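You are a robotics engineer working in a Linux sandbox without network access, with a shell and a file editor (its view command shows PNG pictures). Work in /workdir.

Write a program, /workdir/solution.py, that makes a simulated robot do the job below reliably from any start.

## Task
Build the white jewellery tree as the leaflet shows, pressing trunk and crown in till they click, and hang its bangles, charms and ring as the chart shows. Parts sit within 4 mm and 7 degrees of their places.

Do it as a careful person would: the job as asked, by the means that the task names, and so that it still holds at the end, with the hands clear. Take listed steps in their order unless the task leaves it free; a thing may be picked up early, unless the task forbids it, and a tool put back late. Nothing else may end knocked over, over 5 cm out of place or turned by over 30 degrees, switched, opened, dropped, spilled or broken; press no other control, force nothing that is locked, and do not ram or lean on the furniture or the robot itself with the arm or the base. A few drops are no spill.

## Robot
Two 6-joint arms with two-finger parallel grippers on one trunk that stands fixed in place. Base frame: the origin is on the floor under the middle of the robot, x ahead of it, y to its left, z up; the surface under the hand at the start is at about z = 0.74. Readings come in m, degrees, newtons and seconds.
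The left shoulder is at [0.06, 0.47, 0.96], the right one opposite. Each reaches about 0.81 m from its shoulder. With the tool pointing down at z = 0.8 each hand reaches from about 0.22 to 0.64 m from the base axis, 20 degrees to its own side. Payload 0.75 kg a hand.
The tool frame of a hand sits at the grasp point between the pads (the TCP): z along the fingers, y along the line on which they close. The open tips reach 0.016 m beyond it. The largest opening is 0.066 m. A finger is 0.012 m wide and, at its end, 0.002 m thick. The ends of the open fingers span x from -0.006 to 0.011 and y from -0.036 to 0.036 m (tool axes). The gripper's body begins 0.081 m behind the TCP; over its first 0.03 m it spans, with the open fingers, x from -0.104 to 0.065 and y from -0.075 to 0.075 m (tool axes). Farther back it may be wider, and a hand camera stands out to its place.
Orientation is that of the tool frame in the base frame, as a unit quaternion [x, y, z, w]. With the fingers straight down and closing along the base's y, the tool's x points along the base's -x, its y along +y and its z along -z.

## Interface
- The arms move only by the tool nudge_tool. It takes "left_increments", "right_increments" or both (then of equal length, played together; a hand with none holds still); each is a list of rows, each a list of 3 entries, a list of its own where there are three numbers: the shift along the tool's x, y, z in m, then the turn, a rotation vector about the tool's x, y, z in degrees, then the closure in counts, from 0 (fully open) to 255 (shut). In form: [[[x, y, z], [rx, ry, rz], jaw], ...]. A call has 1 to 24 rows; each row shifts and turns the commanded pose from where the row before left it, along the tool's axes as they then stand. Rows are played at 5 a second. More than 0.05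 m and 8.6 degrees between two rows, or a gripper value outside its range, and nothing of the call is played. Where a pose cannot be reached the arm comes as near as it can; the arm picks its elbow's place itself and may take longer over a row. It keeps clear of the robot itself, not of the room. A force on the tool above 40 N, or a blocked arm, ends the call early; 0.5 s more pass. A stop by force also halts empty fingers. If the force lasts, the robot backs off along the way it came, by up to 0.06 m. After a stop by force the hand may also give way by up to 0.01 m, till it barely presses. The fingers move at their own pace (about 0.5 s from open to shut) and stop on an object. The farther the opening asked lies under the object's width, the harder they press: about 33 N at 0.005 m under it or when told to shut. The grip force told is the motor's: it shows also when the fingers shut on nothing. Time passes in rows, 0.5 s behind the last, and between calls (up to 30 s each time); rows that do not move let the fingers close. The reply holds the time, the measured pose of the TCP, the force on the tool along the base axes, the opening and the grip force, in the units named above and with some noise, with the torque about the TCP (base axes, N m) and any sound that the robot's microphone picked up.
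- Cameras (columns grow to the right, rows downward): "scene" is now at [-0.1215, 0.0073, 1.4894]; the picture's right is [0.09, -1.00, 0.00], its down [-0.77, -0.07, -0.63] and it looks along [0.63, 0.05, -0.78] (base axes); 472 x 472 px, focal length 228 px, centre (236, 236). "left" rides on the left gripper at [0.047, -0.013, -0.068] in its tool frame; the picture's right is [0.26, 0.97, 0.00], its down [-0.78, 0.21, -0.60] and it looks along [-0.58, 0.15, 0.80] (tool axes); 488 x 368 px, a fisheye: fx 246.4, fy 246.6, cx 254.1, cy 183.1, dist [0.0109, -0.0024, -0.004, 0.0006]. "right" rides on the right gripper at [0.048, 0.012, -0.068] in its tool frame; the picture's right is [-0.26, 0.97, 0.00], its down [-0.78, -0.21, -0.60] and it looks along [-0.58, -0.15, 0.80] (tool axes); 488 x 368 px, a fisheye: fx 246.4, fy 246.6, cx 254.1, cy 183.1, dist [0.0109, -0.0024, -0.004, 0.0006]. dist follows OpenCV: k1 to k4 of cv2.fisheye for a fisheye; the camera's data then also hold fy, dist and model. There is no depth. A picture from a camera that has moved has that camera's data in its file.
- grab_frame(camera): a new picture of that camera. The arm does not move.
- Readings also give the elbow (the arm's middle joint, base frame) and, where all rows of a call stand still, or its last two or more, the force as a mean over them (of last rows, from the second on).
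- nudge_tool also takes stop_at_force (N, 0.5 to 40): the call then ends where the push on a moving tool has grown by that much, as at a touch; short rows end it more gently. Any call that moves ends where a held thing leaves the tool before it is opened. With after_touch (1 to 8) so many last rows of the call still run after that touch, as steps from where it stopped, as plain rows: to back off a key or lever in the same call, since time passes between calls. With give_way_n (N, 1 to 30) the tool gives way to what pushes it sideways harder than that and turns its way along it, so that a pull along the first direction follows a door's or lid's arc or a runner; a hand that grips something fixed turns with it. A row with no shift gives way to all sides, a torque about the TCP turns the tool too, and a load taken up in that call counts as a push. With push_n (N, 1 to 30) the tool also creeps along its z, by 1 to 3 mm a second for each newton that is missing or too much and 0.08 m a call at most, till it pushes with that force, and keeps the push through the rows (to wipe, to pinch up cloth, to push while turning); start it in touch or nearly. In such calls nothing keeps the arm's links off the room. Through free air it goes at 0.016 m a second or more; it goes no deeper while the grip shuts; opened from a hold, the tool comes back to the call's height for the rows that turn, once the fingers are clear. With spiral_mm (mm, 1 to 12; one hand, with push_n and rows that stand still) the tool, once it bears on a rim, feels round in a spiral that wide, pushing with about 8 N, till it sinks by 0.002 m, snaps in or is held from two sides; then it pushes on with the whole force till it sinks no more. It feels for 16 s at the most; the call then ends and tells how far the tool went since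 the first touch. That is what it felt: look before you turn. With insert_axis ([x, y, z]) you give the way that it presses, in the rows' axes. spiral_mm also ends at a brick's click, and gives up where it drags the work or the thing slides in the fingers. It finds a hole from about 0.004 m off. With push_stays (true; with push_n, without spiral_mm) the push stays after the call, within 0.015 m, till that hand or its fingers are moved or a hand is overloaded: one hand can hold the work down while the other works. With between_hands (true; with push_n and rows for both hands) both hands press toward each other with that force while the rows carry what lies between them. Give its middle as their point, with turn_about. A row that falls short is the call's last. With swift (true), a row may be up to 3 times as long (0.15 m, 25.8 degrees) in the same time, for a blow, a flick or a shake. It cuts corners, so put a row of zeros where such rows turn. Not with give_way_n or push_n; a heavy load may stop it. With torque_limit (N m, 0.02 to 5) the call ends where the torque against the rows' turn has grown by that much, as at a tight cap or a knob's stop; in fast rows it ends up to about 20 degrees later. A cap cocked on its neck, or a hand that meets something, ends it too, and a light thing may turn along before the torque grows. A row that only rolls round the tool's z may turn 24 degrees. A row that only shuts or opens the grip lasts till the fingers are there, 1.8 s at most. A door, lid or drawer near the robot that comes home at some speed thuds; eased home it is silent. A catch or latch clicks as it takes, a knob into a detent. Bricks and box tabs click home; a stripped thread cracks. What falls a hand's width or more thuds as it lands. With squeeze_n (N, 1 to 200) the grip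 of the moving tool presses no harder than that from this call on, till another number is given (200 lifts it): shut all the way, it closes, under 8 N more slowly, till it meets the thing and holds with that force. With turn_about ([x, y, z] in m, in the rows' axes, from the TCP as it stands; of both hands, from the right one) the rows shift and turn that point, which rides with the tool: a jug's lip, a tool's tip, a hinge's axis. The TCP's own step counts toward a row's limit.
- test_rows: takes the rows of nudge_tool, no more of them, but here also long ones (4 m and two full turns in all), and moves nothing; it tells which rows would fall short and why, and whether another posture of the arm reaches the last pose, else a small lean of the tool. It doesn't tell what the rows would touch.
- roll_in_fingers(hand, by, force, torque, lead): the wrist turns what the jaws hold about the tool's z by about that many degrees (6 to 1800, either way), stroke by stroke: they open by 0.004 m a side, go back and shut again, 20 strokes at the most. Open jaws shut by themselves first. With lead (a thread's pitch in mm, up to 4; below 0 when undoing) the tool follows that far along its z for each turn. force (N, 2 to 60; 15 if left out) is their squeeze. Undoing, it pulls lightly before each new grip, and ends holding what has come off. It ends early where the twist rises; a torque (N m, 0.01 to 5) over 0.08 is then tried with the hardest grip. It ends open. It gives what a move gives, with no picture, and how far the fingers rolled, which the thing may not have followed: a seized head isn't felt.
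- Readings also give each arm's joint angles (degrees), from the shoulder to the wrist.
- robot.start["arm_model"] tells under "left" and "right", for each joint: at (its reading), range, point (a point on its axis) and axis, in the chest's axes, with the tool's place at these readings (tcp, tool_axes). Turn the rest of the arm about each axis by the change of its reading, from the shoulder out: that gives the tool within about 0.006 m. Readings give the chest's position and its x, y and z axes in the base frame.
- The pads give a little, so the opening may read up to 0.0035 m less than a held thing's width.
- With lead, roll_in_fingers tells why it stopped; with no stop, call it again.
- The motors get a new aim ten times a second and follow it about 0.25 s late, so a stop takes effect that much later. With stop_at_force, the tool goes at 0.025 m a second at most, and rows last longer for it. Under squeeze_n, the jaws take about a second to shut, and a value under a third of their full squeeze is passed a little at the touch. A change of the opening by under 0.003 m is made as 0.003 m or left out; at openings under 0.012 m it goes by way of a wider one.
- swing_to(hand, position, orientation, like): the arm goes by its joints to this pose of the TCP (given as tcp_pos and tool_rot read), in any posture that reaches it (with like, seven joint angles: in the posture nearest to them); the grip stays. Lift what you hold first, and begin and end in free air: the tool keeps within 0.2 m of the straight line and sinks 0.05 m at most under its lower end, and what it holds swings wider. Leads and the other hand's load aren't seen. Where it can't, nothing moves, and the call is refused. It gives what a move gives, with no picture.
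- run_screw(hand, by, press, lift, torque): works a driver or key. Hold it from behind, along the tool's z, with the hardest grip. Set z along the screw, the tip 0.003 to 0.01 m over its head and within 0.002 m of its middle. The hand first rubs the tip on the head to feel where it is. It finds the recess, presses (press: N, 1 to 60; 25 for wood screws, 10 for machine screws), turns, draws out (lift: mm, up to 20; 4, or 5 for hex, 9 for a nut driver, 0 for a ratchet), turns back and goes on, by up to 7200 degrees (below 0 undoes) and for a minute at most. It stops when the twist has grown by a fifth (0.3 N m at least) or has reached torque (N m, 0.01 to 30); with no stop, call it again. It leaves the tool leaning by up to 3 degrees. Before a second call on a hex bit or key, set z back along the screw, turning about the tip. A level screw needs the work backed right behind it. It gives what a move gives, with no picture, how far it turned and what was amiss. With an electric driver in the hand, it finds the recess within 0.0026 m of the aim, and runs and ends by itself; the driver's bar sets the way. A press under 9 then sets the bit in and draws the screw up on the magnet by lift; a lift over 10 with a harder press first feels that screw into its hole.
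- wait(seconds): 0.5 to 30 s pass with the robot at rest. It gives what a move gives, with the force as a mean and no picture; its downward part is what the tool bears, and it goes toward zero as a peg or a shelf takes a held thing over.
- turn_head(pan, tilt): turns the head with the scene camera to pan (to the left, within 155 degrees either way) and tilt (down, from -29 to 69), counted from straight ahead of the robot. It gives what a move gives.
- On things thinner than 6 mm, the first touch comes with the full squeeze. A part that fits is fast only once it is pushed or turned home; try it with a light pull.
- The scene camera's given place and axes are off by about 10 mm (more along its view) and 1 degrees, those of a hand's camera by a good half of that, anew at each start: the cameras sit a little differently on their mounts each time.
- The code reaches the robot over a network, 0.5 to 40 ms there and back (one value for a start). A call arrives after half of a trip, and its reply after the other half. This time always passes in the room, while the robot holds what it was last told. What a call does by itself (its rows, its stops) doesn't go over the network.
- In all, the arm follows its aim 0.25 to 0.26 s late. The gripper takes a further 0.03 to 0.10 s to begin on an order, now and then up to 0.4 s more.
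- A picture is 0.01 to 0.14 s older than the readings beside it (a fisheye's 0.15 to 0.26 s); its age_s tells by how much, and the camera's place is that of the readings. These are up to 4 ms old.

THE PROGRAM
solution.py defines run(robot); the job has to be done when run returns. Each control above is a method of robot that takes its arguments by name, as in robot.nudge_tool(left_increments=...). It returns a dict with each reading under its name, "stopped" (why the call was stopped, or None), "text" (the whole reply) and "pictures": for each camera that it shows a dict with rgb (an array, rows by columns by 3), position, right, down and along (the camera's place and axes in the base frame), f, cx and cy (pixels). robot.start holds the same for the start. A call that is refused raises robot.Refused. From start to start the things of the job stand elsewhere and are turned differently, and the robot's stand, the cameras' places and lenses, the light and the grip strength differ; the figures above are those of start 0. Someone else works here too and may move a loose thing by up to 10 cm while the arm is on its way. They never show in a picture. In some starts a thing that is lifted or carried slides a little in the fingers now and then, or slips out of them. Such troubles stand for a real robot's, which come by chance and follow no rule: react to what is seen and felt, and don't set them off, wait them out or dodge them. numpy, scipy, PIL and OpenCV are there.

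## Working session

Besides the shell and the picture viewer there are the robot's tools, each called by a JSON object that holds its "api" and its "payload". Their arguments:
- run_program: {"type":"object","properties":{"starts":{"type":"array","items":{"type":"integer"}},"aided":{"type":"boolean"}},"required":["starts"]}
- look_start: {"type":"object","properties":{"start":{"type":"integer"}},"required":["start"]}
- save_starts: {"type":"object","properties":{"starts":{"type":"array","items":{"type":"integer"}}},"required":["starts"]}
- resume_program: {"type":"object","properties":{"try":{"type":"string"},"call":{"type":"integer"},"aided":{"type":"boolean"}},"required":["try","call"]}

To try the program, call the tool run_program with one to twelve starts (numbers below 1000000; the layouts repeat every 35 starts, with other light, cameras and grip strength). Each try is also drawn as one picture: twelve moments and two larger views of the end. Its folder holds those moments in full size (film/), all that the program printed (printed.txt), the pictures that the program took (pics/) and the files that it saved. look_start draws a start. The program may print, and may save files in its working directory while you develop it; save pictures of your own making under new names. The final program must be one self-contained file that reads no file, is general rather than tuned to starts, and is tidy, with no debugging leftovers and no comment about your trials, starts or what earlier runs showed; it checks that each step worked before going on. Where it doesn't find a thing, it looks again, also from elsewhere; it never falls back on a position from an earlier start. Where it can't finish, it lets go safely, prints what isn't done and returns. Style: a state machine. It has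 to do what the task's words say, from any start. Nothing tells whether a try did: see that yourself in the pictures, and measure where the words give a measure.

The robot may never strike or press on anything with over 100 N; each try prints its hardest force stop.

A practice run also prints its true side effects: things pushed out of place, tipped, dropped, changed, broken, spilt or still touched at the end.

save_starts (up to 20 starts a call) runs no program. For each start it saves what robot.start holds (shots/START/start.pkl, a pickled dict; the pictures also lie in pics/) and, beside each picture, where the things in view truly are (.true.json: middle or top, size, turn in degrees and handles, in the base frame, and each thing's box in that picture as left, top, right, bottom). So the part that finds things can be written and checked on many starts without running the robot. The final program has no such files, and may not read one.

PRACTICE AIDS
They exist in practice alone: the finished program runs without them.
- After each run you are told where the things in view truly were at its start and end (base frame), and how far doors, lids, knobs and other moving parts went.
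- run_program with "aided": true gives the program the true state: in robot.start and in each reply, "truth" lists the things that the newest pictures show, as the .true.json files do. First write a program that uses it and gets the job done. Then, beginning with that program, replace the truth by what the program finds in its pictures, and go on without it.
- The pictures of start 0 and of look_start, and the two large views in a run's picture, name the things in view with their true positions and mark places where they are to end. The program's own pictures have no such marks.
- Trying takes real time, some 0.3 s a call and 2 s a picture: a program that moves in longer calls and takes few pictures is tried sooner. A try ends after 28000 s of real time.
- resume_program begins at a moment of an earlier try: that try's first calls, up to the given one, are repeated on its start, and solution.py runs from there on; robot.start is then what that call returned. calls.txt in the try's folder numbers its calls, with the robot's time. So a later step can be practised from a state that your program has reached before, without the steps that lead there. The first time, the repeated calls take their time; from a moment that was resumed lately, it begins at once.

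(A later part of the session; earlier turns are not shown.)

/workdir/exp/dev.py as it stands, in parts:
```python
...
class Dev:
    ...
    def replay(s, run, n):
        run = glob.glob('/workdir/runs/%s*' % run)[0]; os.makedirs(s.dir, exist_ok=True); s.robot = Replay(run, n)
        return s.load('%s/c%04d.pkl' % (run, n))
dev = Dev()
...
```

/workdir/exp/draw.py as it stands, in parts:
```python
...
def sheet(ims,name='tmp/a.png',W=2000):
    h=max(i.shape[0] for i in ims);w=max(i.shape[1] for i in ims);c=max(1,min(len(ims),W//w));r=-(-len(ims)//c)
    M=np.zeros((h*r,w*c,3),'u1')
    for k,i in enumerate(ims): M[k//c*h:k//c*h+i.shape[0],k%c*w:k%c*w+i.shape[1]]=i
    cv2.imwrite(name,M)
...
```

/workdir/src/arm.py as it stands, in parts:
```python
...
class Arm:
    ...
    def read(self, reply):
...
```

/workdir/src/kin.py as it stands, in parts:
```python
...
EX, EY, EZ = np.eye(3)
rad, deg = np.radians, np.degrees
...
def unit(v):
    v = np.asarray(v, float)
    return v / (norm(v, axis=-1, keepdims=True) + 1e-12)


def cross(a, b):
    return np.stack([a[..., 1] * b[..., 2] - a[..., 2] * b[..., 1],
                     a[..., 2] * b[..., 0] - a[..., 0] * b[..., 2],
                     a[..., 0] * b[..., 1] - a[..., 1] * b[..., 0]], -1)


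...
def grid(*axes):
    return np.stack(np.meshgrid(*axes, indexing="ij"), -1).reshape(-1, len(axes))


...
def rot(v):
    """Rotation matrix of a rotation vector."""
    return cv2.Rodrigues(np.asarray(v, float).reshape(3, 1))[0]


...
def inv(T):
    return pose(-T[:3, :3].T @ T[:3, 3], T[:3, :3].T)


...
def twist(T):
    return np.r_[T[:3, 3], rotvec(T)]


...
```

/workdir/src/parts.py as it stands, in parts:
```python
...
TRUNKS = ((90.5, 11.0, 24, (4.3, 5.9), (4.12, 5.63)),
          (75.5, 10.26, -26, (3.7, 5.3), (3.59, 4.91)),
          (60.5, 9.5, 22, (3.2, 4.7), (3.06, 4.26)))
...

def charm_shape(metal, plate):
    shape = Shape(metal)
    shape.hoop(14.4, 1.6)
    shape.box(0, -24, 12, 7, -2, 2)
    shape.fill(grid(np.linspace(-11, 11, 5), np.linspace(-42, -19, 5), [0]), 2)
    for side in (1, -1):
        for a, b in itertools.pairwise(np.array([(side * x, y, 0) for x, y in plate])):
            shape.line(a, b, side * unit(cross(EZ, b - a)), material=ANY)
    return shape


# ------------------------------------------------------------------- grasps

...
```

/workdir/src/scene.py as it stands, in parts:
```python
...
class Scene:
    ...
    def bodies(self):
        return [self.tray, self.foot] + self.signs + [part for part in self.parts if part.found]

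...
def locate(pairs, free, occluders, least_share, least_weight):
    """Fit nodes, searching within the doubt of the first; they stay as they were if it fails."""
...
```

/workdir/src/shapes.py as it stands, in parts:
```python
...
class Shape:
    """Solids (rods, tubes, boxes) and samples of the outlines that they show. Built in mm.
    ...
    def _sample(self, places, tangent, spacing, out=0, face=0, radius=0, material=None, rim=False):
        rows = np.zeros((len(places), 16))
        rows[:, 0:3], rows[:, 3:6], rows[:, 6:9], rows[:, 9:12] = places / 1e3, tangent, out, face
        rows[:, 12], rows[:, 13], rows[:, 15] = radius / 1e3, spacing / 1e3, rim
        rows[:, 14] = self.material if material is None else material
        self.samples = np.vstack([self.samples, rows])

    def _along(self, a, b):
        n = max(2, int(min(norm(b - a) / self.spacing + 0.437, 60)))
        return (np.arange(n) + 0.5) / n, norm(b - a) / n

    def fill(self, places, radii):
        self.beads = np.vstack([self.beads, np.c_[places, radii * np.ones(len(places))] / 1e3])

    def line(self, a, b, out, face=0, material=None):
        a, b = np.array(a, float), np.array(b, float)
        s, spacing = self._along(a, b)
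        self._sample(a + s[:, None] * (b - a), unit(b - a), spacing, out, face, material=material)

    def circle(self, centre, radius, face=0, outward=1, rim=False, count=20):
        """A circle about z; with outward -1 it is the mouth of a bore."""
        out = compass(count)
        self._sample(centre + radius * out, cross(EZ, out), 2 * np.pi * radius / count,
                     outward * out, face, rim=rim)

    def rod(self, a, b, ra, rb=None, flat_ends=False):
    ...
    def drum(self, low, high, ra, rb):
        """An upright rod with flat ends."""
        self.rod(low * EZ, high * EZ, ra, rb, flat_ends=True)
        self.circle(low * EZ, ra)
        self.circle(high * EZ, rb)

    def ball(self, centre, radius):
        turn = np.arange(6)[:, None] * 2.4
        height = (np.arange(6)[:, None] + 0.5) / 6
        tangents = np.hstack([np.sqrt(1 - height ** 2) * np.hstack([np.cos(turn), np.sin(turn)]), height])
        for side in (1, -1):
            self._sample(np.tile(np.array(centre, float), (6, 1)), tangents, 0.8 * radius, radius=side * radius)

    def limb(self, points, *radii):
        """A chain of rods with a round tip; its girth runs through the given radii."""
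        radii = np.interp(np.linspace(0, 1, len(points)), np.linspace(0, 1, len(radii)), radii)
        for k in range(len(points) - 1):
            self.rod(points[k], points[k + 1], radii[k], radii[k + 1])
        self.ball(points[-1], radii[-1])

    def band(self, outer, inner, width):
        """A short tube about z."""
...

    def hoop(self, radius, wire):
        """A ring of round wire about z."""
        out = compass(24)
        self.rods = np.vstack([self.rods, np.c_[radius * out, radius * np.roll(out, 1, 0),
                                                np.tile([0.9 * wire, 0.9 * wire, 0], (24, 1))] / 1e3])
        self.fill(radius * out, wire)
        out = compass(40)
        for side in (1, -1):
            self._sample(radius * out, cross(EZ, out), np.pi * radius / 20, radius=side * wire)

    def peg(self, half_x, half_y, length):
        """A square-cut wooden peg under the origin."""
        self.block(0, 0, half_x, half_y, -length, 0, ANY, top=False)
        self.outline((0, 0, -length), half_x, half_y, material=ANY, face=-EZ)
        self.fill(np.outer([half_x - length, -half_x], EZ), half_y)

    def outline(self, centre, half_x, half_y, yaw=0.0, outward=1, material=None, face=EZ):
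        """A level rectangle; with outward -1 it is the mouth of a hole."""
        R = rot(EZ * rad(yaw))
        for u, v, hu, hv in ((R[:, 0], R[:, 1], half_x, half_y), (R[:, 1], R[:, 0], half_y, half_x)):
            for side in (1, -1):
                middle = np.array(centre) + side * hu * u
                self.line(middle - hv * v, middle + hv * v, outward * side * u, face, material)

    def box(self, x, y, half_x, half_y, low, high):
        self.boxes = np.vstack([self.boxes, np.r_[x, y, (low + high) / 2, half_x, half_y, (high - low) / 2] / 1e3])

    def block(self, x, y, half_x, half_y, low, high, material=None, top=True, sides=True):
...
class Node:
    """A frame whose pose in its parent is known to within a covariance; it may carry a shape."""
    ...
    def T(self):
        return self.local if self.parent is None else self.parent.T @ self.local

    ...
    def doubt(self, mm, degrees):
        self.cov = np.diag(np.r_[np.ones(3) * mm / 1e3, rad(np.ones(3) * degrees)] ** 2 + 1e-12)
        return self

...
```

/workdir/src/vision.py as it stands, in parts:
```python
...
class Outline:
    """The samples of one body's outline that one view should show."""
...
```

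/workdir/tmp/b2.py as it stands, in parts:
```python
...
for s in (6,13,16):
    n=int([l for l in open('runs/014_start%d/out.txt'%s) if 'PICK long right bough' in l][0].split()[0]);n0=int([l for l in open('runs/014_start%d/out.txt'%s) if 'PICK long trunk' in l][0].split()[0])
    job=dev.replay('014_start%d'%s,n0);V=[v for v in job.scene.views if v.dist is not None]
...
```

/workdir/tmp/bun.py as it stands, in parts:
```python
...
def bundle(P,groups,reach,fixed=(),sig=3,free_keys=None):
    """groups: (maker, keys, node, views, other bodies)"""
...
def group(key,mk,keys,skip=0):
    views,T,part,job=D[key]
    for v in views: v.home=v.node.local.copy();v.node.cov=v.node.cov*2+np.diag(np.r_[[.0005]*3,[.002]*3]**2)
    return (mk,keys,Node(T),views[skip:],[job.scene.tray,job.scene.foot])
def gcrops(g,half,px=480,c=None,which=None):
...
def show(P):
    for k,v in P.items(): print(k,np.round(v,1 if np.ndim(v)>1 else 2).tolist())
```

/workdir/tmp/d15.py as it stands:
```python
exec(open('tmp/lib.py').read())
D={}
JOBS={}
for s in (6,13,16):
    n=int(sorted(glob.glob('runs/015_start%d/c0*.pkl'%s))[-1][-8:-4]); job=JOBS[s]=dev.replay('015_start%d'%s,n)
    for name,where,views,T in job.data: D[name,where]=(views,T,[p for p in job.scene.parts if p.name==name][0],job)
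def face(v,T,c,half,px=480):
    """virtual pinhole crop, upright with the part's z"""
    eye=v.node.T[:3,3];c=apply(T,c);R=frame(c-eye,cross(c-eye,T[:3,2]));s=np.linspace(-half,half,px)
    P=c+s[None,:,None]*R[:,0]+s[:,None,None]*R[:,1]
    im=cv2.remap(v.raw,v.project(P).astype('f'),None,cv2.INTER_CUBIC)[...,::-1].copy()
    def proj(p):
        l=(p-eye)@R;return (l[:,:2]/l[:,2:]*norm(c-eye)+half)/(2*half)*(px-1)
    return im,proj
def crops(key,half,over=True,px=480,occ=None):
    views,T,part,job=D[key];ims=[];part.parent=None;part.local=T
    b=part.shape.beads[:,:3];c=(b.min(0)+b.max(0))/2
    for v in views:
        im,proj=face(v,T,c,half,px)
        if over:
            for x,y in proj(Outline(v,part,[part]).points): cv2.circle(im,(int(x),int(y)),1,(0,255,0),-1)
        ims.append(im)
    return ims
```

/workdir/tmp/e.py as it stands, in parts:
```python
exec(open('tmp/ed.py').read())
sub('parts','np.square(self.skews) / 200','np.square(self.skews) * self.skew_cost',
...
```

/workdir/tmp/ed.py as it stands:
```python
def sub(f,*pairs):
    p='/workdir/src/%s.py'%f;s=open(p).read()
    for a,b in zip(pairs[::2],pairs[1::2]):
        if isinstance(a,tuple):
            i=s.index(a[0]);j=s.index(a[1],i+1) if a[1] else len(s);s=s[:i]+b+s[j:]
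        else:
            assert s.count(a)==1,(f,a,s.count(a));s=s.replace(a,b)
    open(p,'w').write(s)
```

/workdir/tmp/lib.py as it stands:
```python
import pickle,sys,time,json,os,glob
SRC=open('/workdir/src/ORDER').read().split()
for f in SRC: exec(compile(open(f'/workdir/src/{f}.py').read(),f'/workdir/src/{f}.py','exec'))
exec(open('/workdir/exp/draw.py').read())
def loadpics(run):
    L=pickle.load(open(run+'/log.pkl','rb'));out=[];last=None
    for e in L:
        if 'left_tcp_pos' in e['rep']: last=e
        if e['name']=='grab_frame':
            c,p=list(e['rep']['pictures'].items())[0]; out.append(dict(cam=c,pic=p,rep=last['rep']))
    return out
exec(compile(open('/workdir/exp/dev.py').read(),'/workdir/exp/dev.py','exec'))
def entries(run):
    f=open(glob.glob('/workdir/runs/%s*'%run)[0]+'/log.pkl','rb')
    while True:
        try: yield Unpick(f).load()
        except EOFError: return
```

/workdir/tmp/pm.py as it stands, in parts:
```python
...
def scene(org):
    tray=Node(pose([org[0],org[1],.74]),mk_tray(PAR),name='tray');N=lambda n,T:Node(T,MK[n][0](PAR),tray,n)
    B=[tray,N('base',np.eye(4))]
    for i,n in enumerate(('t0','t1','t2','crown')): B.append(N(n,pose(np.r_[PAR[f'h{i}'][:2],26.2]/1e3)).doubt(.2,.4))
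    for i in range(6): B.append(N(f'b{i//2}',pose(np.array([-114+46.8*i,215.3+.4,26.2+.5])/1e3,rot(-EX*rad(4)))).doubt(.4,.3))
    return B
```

View /workdir/tmp/a.png

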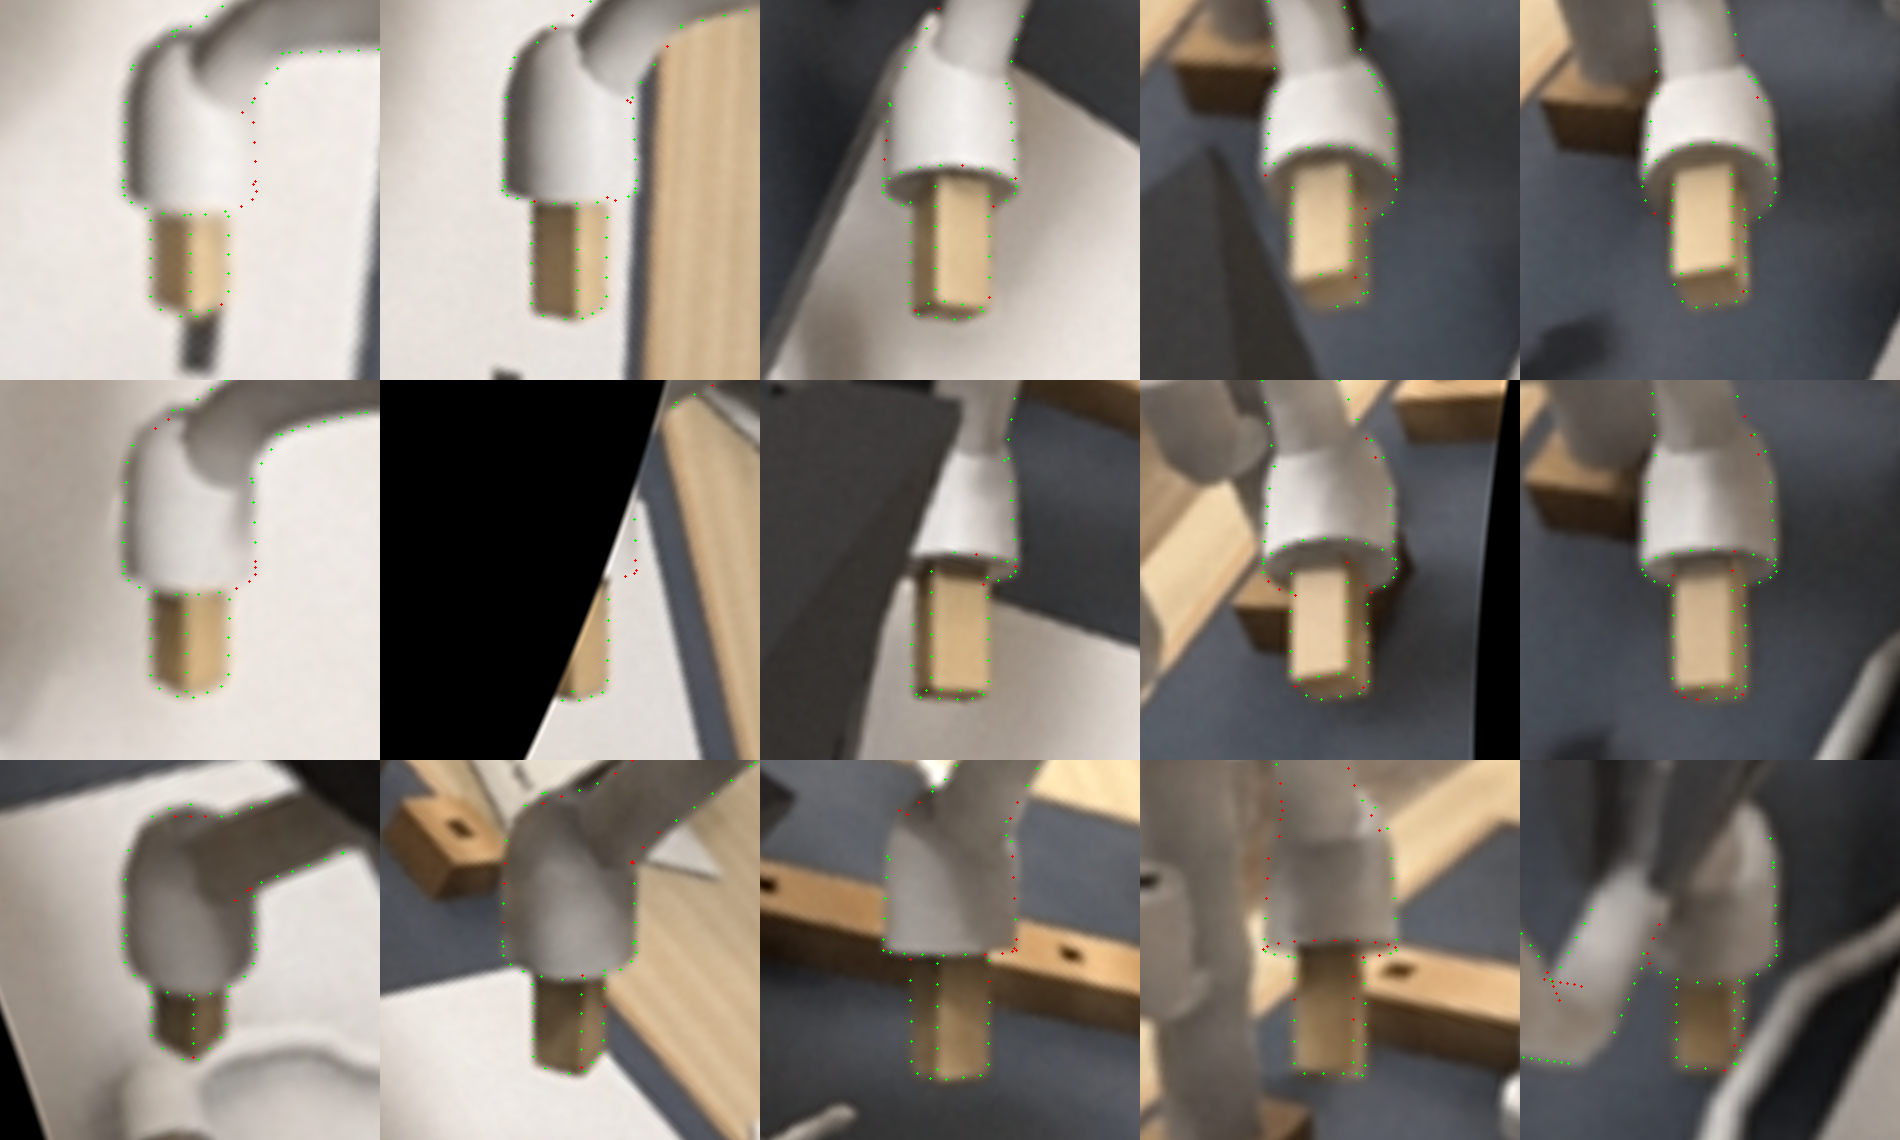

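```bash
cd /workdir && cat > tmp/t.py <<'E'
exec(open('tmp/d15.py').read())
ims=[]
for key,half,w in ((('spur','slot'),.04,(0,2)),(('spur','hand'),.04,(1,2,3,6)),(('heart charm','slot'),.04,(0,1)),(('heart charm','hand'),.04,(0,2,3,6)),(('square charm','slot'),.04,(0,1)),(('square charm','hand'),.04,(0,2,3,6)),(('yellow bangle','hand'),.045,(1,2,4)),(('green ring','slot'),.025,(0,1,2)),(('crown','hand'),.09,(1,2,3,4,6,7))):
    c=crops(key,half,px=330);ims+=[c[k] for k in w]
sheet(ims)
E
python3 tmp/t.py
```

```text
(no output)
```

View /workdir/tmp/a.png

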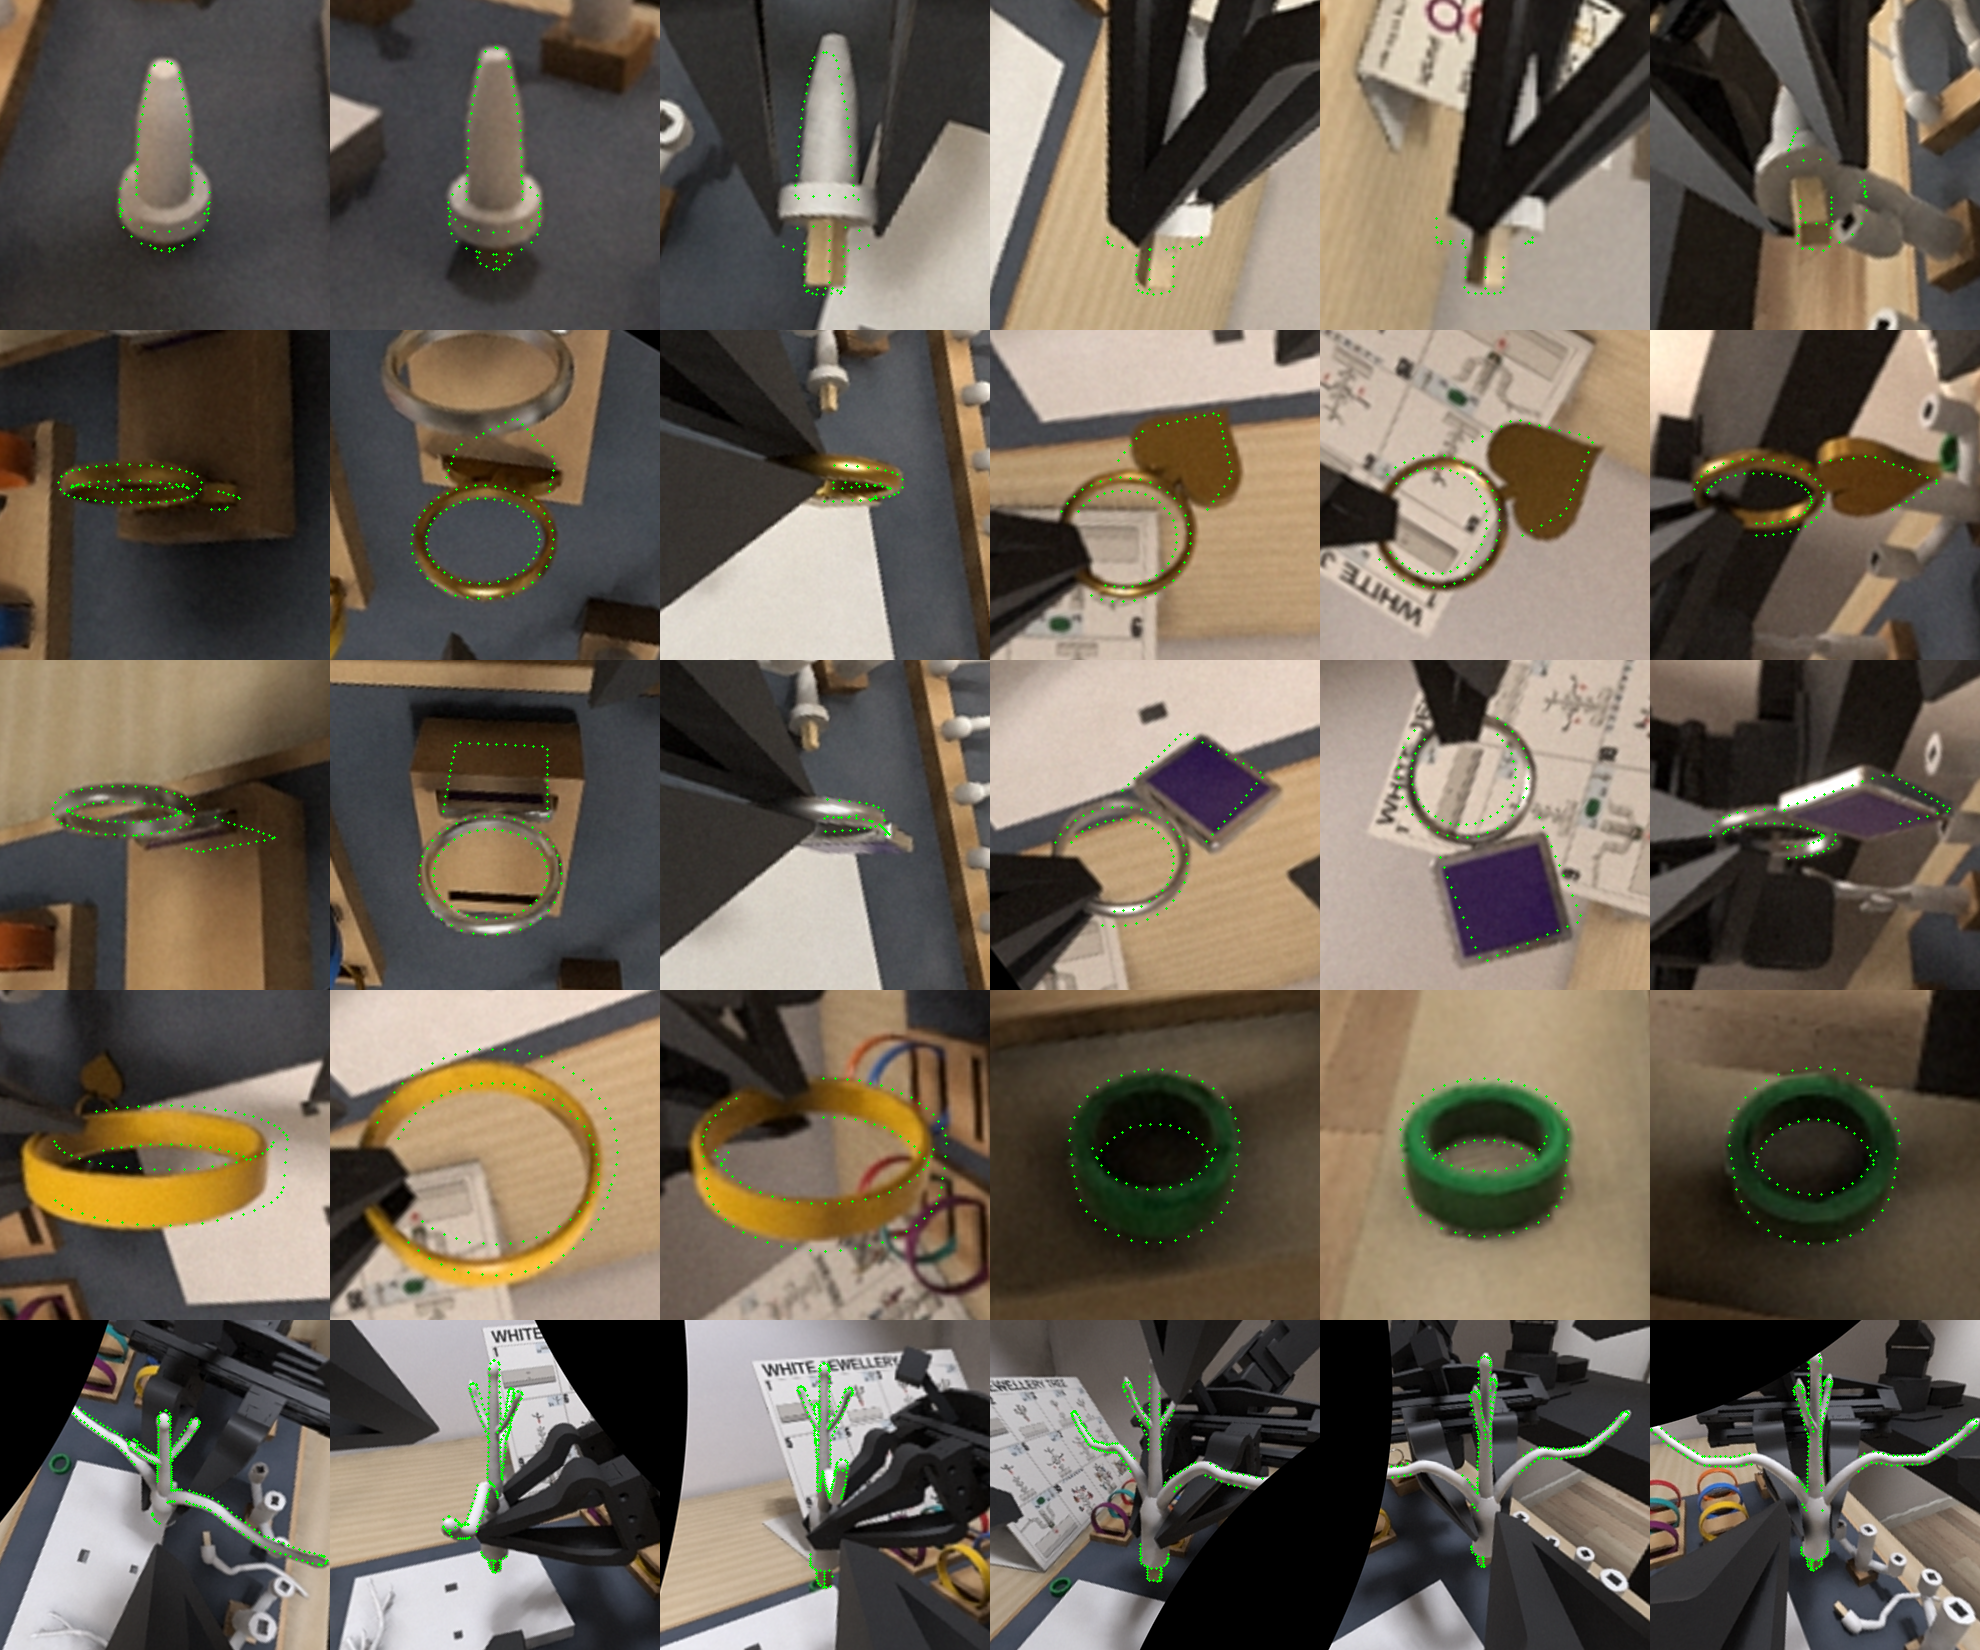

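```bash
cd /workdir && cat > tmp/t.py <<'E'
exec(open('tmp/ed.py').read())
sub('shapes',('    def line(','    def circle('),'''    def line(self, a, b, out, face=0, material=None, rim=False):
        a, b = np.array(a, float), np.array(b, float)
        s, spacing = self._along(a, b)
        self._sample(a + s[:, None] * (b - a), unit(b - a), spacing, out, face, material=material, rim=rim)

''',('    def hoop(','    def peg('),'')
sub('parts',('def charm_shape','# ------------------------------------------------------------------- grasps'),'''def charm_shape(metal, plate):
    shape = Shape(metal)
    shape.band(16, 13.2, 4)
    return shape


''')
E
python3 tmp/t.py; cat > tmp/b3.py <<'E'
exec(open('tmp/bun.py').read())
dev.show=lambda *a:0;dev.note=lambda *a:0
A=lambda *a:np.array(a,float)
def mks(p,peg):
    s=Shape();s.drum(0,p[0],p[1],p[1]);s.rod((0,0,p[0]),(0,0,30),p[2],p[3]);s.limb([(0,0,30),(0,0,p[4])],p[3],p[5]);s.peg(*peg);return s
def mkc(metal):
    def f(h,plate):
        s=Shape(metal);s.band(*h[:3]);s.box(0,-26,9,7,-2,2);s.fill(grid(np.linspace(-11,11,5),np.linspace(-42,-19,5),[0]),2)
        for side,face in grid((1,-1),(1,-1)):
            for a,b in itertools.pairwise(np.array([(side*x,y,face*h[3]) for x,y in plate])): s.line(a,b,side*unit(cross(EZ,b-a)),face*EZ,ANY,True)
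        return s
    return f
def mkband(m):
    def f(p): s=Shape(m);s.band(*p);return s
    return f
def mkcr(p,peg,arm,tw):
    s=Shape();s.rod((0,0,0),(0,0,p[0]),p[1],p[2],flat_ends=True);s.circle(np.zeros(3),p[1]);s.ball((0,0,p[0]),p[2])
    s.limb([(0,0,p[0]),(0,0,60),(0,0,85),(0,0,p[3])],*p[4:8]);s.peg(*peg)
    for side in (1,-1):
        R=rot(EZ*rad(p[8]+90-90*side))
        s.limb([(0,0,p[0])]+[R@(0,r,z) for r,z in arm],*p[9:12]);s.limb(tw@R.T,*p[12:14])
    return s
P=dict(sp=A(7,11.5,7.2,6,46,3.3),spp=A(3.4,3.4,14.5),h=A(16,13.2,4,2.2),heart=A((3,-16.5),(8.5,-15.5),(13.5,-19),(14,-25),(10,-32.5),(0,-44)),sq=A((6,-16.5),(13.5,-16.5),(13.5,-43.5),(0,-43.5)),
 bg=A(32.5,29.3,12),rg=A(12,9,9.5),cr=A(30,8.35,8.3,109.8,4.4,3.5,2.74,2.34,-32,3.6,2.6,1.9,1.5,1.8),crp=A(2.7,4,14.5),
 arm=A((7,45.5),(15,56),(28.7,65.4),(41.9,63),(57.6,63.7),(68,71.5),(76.7,82.1)),tw=A((0,0,71.3),(0.5,8,85),(1,13.3,99.1)))
P['tw']=A((0,0,71.3),(-3.5,6.5,85),(-6.2,11.8,99.1))@rot(EZ*rad(-32))
G=[]
for name,mk,keys in (('spur',mks,('sp','spp')),('heart charm',mkc(GOLD),('h','heart')),('square charm',mkc(SILVER),('h','sq')),('yellow bangle',mkband(YELLOW),('bg',)),('green ring',mkband(GREEN),('rg',)),('crown',mkcr,('cr','crp','arm','tw'))):
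    for w in ('slot','hand'):
        if (name,w) in D:
            g=group((name,w),mk,keys);G.append(g);g[2].shape=mk(*[P[a] for a in keys]);g[2].doubt(4,6);g[2].name=name+w
            cov=[v.node.cov for v in g[3]]
            locate([(v,g[2]) for v in g[3][1:]],[g[2]]+[v.node for v in g[3][1:]],[g[2]]+g[4],0,0)
            for v,c in zip(g[3],cov): v.node.cov=c
for r in (6,4,4,3,3,2.5,2.5,2.5,2.5,2.5): bundle(P,G,r,sig=1.5,fixed=[('heart',10),('sq',6)])
show(P);pickle.dump((P,[g[2].local for g in G]),open('tmp/b3.pkl','wb'))
for g in G:
    if 'slot' in g[2].name: T=inv(g[4][0].T)@g[2].T;print(g[2].name,twist(T)*U,T[:3,2],T[:3,1])
sheet(gcrops(G[1],.04,330,which=(1,2,6))+gcrops(G[3],.04,330,which=(2,3,6))+gcrops(G[5],.04,330,which=(2,3,6))+gcrops(G[7],.045,330,which=(0,1,2))+gcrops(G[8],.02,330,which=(0,1))+gcrops(G[10],.08,330,which=(2,4))+gcrops(G[10],.025,330,c=np.zeros(3),which=(3,4)))
E
time python3 tmp/b3.py | cut -c1-200
```

```text
reach 6 [0.75 0.7  0.59 0.6  0.55 0.64 0.58 0.59 0.35 0.6  0.64] 4.07
reach 4 [0.76 0.74 0.67 0.71 0.6  0.68 0.7  0.66 0.4  0.63 0.64] 2.11
reach 4 [0.79 0.75 0.67 0.72 0.6  0.68 0.72 0.67 0.41 0.64 0.65] 1.32
reach 3 [0.8  0.75 0.67 0.71 0.6  0.68 0.72 0.67 0.41 0.64 0.67] 0.65
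reach 3 [0.81 0.75 0.68 0.73 0.61 0.68 0.73 0.68 0.42 0.64 0.68] 0.74
reach 2.5 [0.81 0.74 0.68 0.73 0.61 0.68 0.74 0.68 0.42 0.64 0.69] 0.52
reach 2.5 [0.81 0.74 0.68 0.74 0.62 0.69 0.74 0.68 0.42 0.64 0.71] 1.05
reach 2.5 [0.81 0.74 0.69 0.74 0.62 0.69 0.74 0.68 0.42 0.64 0.73] 0.51
reach 2.5 [0.81 0.74 0.69 0.74 0.61 0.69 0.74 0.68 0.42 0.64 0.73] 0.52
reach 2.5 [0.81 0.74 0.69 0.74 0.62 0.68 0.74 0.68 0.42 0.64 0.73] 0.5
sp [7.34, 11.49, 6.93, 6.25, 43.26, 3.7]
spp [3.12, 3.35, 14.71]
h [15.7, 13.8, 3.61, 2.17]
heart [[3.1, -16.4], [9.4, -16.5], [14.0, -19.5], [15.0, -24.7], [12.9, -29.4], [0.0, -42.0]]
sq [[6.2, -16.9], [13.7, -16.7], [12.9, -43.2], [0.0, -43.3]]
bg [32.26, 29.54, 11.1]
rg [12.16, 9.24, 8.6]
cr [31.68, 8.68, 8.37, 108.53, 4.02, 3.6, 2.63, 2.53, -32.74, 3.95, 2.57, 2.03, 1.73, 1.81]
crp [3.1, 4.2, 14.1]
arm [[10.4, 48.1], [18.3, 56.7], [29.7, 64.5], [39.9, 61.9], [56.8, 62.2], [68.5, 71.1], [76.6, 81.0]]
tw [[2.3, -0.6, 72.7], [-8.7, 4.8, 89.2], [-11.7, 6.7, 99.3]]
spurslot [ -1.89 151.24  25.46   0.1    0.11  85.85] [ 0. -0.  1.] [-1.    0.07  0.  ]
heart charmslot [ -62.4  -299.99   54.41   90.04   -0.28    0.44] [ 0. -1. -0.] [-0.01 -0.    1.  ]
square charmslot [ -61.83 -345.03   54.67   89.93   -0.23    0.66] [ 0. -1.  0.] [-0.01  0.    1.  ]
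yellow bangleslot [  28.52 -214.79   42.43   89.9    -0.16   -0.15] [-0. -1.  0.] [-0.  0.  1.]
green ringslot [-186.49 -110.05    4.89    0.5     0.26  104.99] [ 0.01 -0.    1.  ] [-0.97 -0.26  0.01]
crownslot [-104.95 -204.87   27.33   -0.13    0.     -3.93] [0. 0. 1.] [ 0.07  1.   -0.  ]
real	0m15.016s
user	0m25.697s
sys	0m0.434s
```

View /workdir/tmp/a.png

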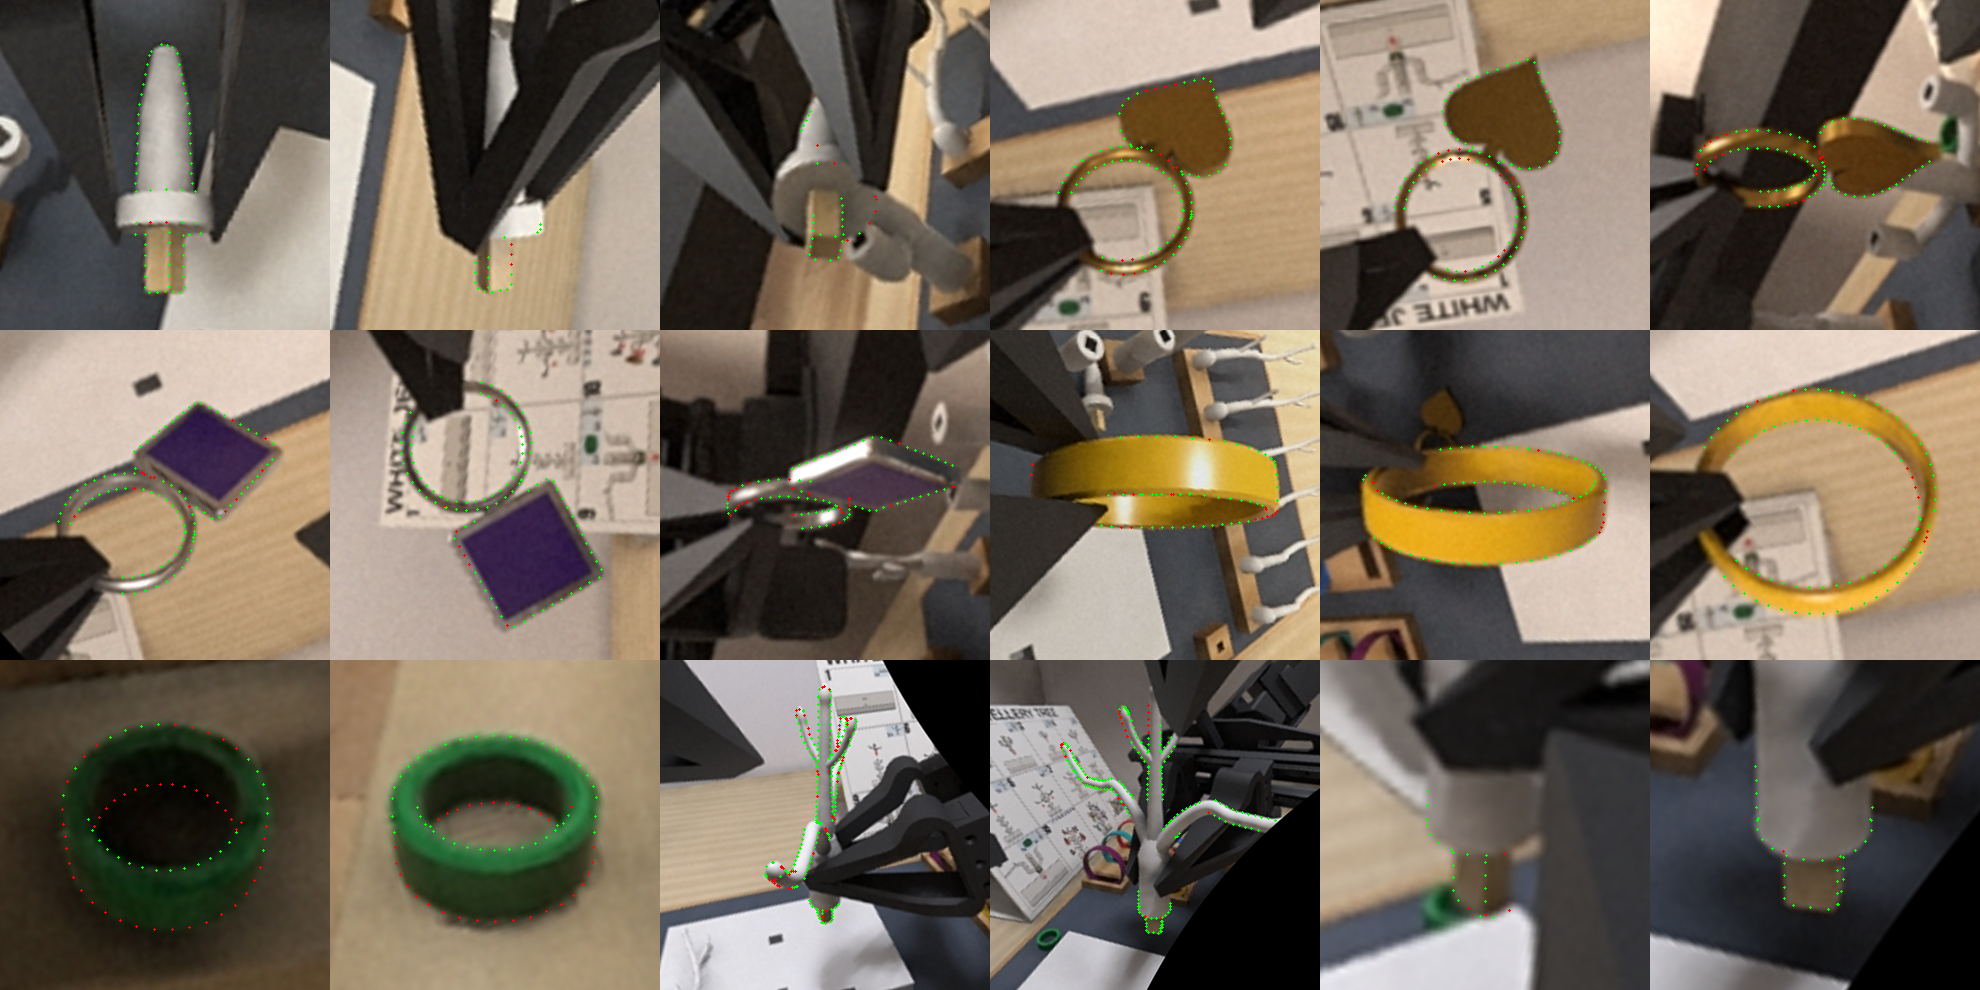

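```bash
cd /workdir && grep -h "VERIFY .* \[" runs/014_start*/out.txt | cut -c1-130; cat > tmp/b4.py <<'E'
exec(open('tmp/bun.py').read())
dev.show=lambda *a:0;dev.note=lambda *a:0
A=lambda *a:np.array(a,float)
def mkt(t,c):
    length,radius,turn=t
    shape = Shape()
    shape.drum(0, length, radius, radius - 0.38)
    for side in (1, -1):
        out = side * rot(EZ * rad(turn))[:, 1]
        cup, bend = c[0] * out + (length - c[1]) * EZ, c[5] * out + (length - c[6]) * EZ
        shape.rod(cup, cup - c[8] * EZ, c[2], flat_ends=True)
        shape.rod(cup - c[8] * EZ, cup - c[9] * EZ, c[2], c[10])
        shape.circle(cup, c[2], EZ)
        shape.outline(cup, c[3], c[4], turn+c[13], -1)
        shape.rod((length - c[7]) * EZ, bend, c[11])
        shape.rod(bend, cup - c[12] * EZ, c[11])
    return shape
def mkf(f):
    shape = Shape(WHITE, 3)
    shape.block(f[5], 0, f[6], f[7], -22, 0, sides=False)
    shape.outline((0, 0, 0), f[0], f[1], outward=-1)
    shape.outline((f[4], 0, 0), f[2], f[3], outward=-1)
    return shape
P=dict(c=A(38,16,8.14,3.5,3.5,25,43.6,52.1,18,24,5.25,4.98,21.3,0),f=A(4.78,6.41,3.61,3.73,-55,-15,60.3,102.7));G=[]
for k in range(3): P['t%d'%k]=A(*TRUNKS[k][:3])
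J=[]
for s,n in ((16,284),(6,None),(16,189)):
    n=n or int(sorted(glob.glob('runs/014_start%d/c0*.pkl'%s))[-1][-8:-4]);job=dev.replay('014_start%d'%s,n);V=job.scene.views[-30 if n>200 else -12:]
    for v in V: v.home=v.node.local.copy();v.node.cov=v.node.cov*2
    for k,part in enumerate(job.scene.parts[:3]+[job.scene.foot]):
        w=np.array([Outline(v,part,job.scene.bodies()).weight.sum() for v in V]);vs=[V[i] for i in np.argsort(-w)[:14]]
        G.append((mkt,('t%d'%k,'c'),Node(part.T),vs,[job.scene.tray]) if k<3 else (mkf,('f',),Node(part.T),vs,[job.scene.tray]))
for r in (3,2.5,2.5,2.5,2.5,2.5): bundle(P,G,r,sig=1.5,fixed=[('t%d'%k,2) for k in range(3)])
show(P)
for i in range(0,12,4):
    print([twist(inv(G[i+(k-1)%4][2].T)@G[i+k][2].T)*U for k in range(3)])
E
time python3 tmp/b4.py | cut -c1-220
```

```text
  75  117.8 VERIFY long trunk True [ 0.35 -0.18 -0.26] [ 0.28 -0.21 -0.26  0.08 -0.26  1.7 ]
 109  161.6 VERIFY medium trunk True [ 0.23  0.   -0.42] [ 0.23  0.04 -0.42 -0.16 -0.01 -0.47]
 141  198.4 VERIFY short trunk True [ 0.48  0.16 -0.34] [ 0.38  0.15 -0.34  0.05 -0.41 -0.08]
 173  239.4 VERIFY crown True [ 0.32  0.43 -0.98] [ 0.38  0.49 -0.98 -0.26  0.22  0.7 ]
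  81  118.2 VERIFY long trunk True [ 0.1  -0.53 -0.7 ] [ 0.09 -0.62 -0.7   0.37 -0.04 -3.18]
 110  156.9 VERIFY medium trunk True [ 0.1   0.13 -0.34] [ 0.06  0.13 -0.34 -0.01 -0.15 -0.29]
 146  203.1 VERIFY short trunk True [ 0.13 -0.07 -0.26] [ 0.04 -0.01 -0.26 -0.24 -0.39 -0.36]
 189  250.3 VERIFY crown True [-0.34  0.23 -0.28] [-0.42  0.22 -0.28  0.02 -0.34  3.91]
 234  309.4 VERIFY long right bough False [ 0. -0. -0.] [ 0.  0. -0. -0. -0. -0.]
 284  366.8 VERIFY long left bough True [-0.32 -0.79  7.5 ] [-0.48  0.69  7.43 -6.12  0.68  0.69]
  78  118.5 VERIFY long trunk True [ 0.28  0.34 -0.2 ] [ 0.18  0.31 -0.2   0.11 -0.39 -0.15]
 114  159.6 VERIFY medium trunk True [ 0.18 -0.04 -0.43] [ 0.3   0.02 -0.43 -0.24  0.48  0.01]
 153  212.7 VERIFY short trunk True [ 0.5   0.07 -0.4 ] [ 0.42  0.06 -0.4   0.01 -0.34  0.03]
 191  262.9 VERIFY crown True [ 0.01  0.   -0.86] [-0.02  0.13 -0.86 -0.51 -0.11  0.07]
 249  330.3 VERIFY long right bough False [-0.  0. -0.] [ 0. -0. -0. -0.  0. -0.]
 281  369.7 VERIFY long left bough True [ 0.4  -0.71  1.78] [ 0.19 -0.04  1.75 -3.71  0.55  0.53]
reach 3 [0.67 0.68 0.66 0.78 0.6  0.64 0.71 0.75 0.45 0.76 0.64 0.81] 0.49
reach 2.5 [0.67 0.69 0.66 0.78 0.61 0.66 0.7  0.75 0.45 0.77 0.64 0.81] 0.49
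reach 2.5 [0.67 0.69 0.67 0.78 0.61 0.67 0.71 0.75 0.45 0.77 0.64 0.81] 0.41
reach 2.5 [0.68 0.69 0.67 0.78 0.61 0.67 0.71 0.75 0.45 0.77 0.64 0.81] 0.47
reach 2.5 [0.68 0.69 0.66 0.78 0.61 0.66 0.71 0.75 0.45 0.77 0.64 0.81] 0.42
reach 2.5 [0.68 0.69 0.66 0.78 0.61 0.66 0.7  0.75 0.45 0.77 0.64 0.81] 0.4
c [38.05, 15.48, 8.07, 3.52, 3.55, 24.5, 43.25, 51.46, 20.54, 24.13, 4.46, 4.91, 21.23, 0.02]
f [5.07, 6.1, 3.57, 3.78, -54.82, -14.94, 60.14, 102.59]
t0 [89.64, 11.03, 24.0]
t1 [75.48, 10.28, -26.0]
t2 [59.97, 9.51, 22.0]
[array([ 0.1 ,  0.13, -0.07,  0.07, -0.09, -2.82]), array([ 0.1 ,  0.06, 89.26, -0.04,  0.09,  0.01]), array([ 0.1 , -0.12, 75.42, -0.4 ,  0.32, -0.14])]
[array([ 0.21, -0.01, -0.22,  0.03,  0.1 , -0.03]), array([ 0.1 , -0.11, 89.05, -0.07,  0.39, -0.03]), array([-0.6 ,  0.29, 75.64,  0.12, -0.49,  0.61])]
[array([-2.57,  3.23, 15.46,  1.43, -1.91, -2.85]), array([ 6.71, -5.28, 78.74, -0.56,  0.21, -0.33]), array([-1.46,  0.62, 77.61,  0.91,  1.75,  0.87])]
real	0m11.790s
user	0m20.785s
sys	0m0.466s
```

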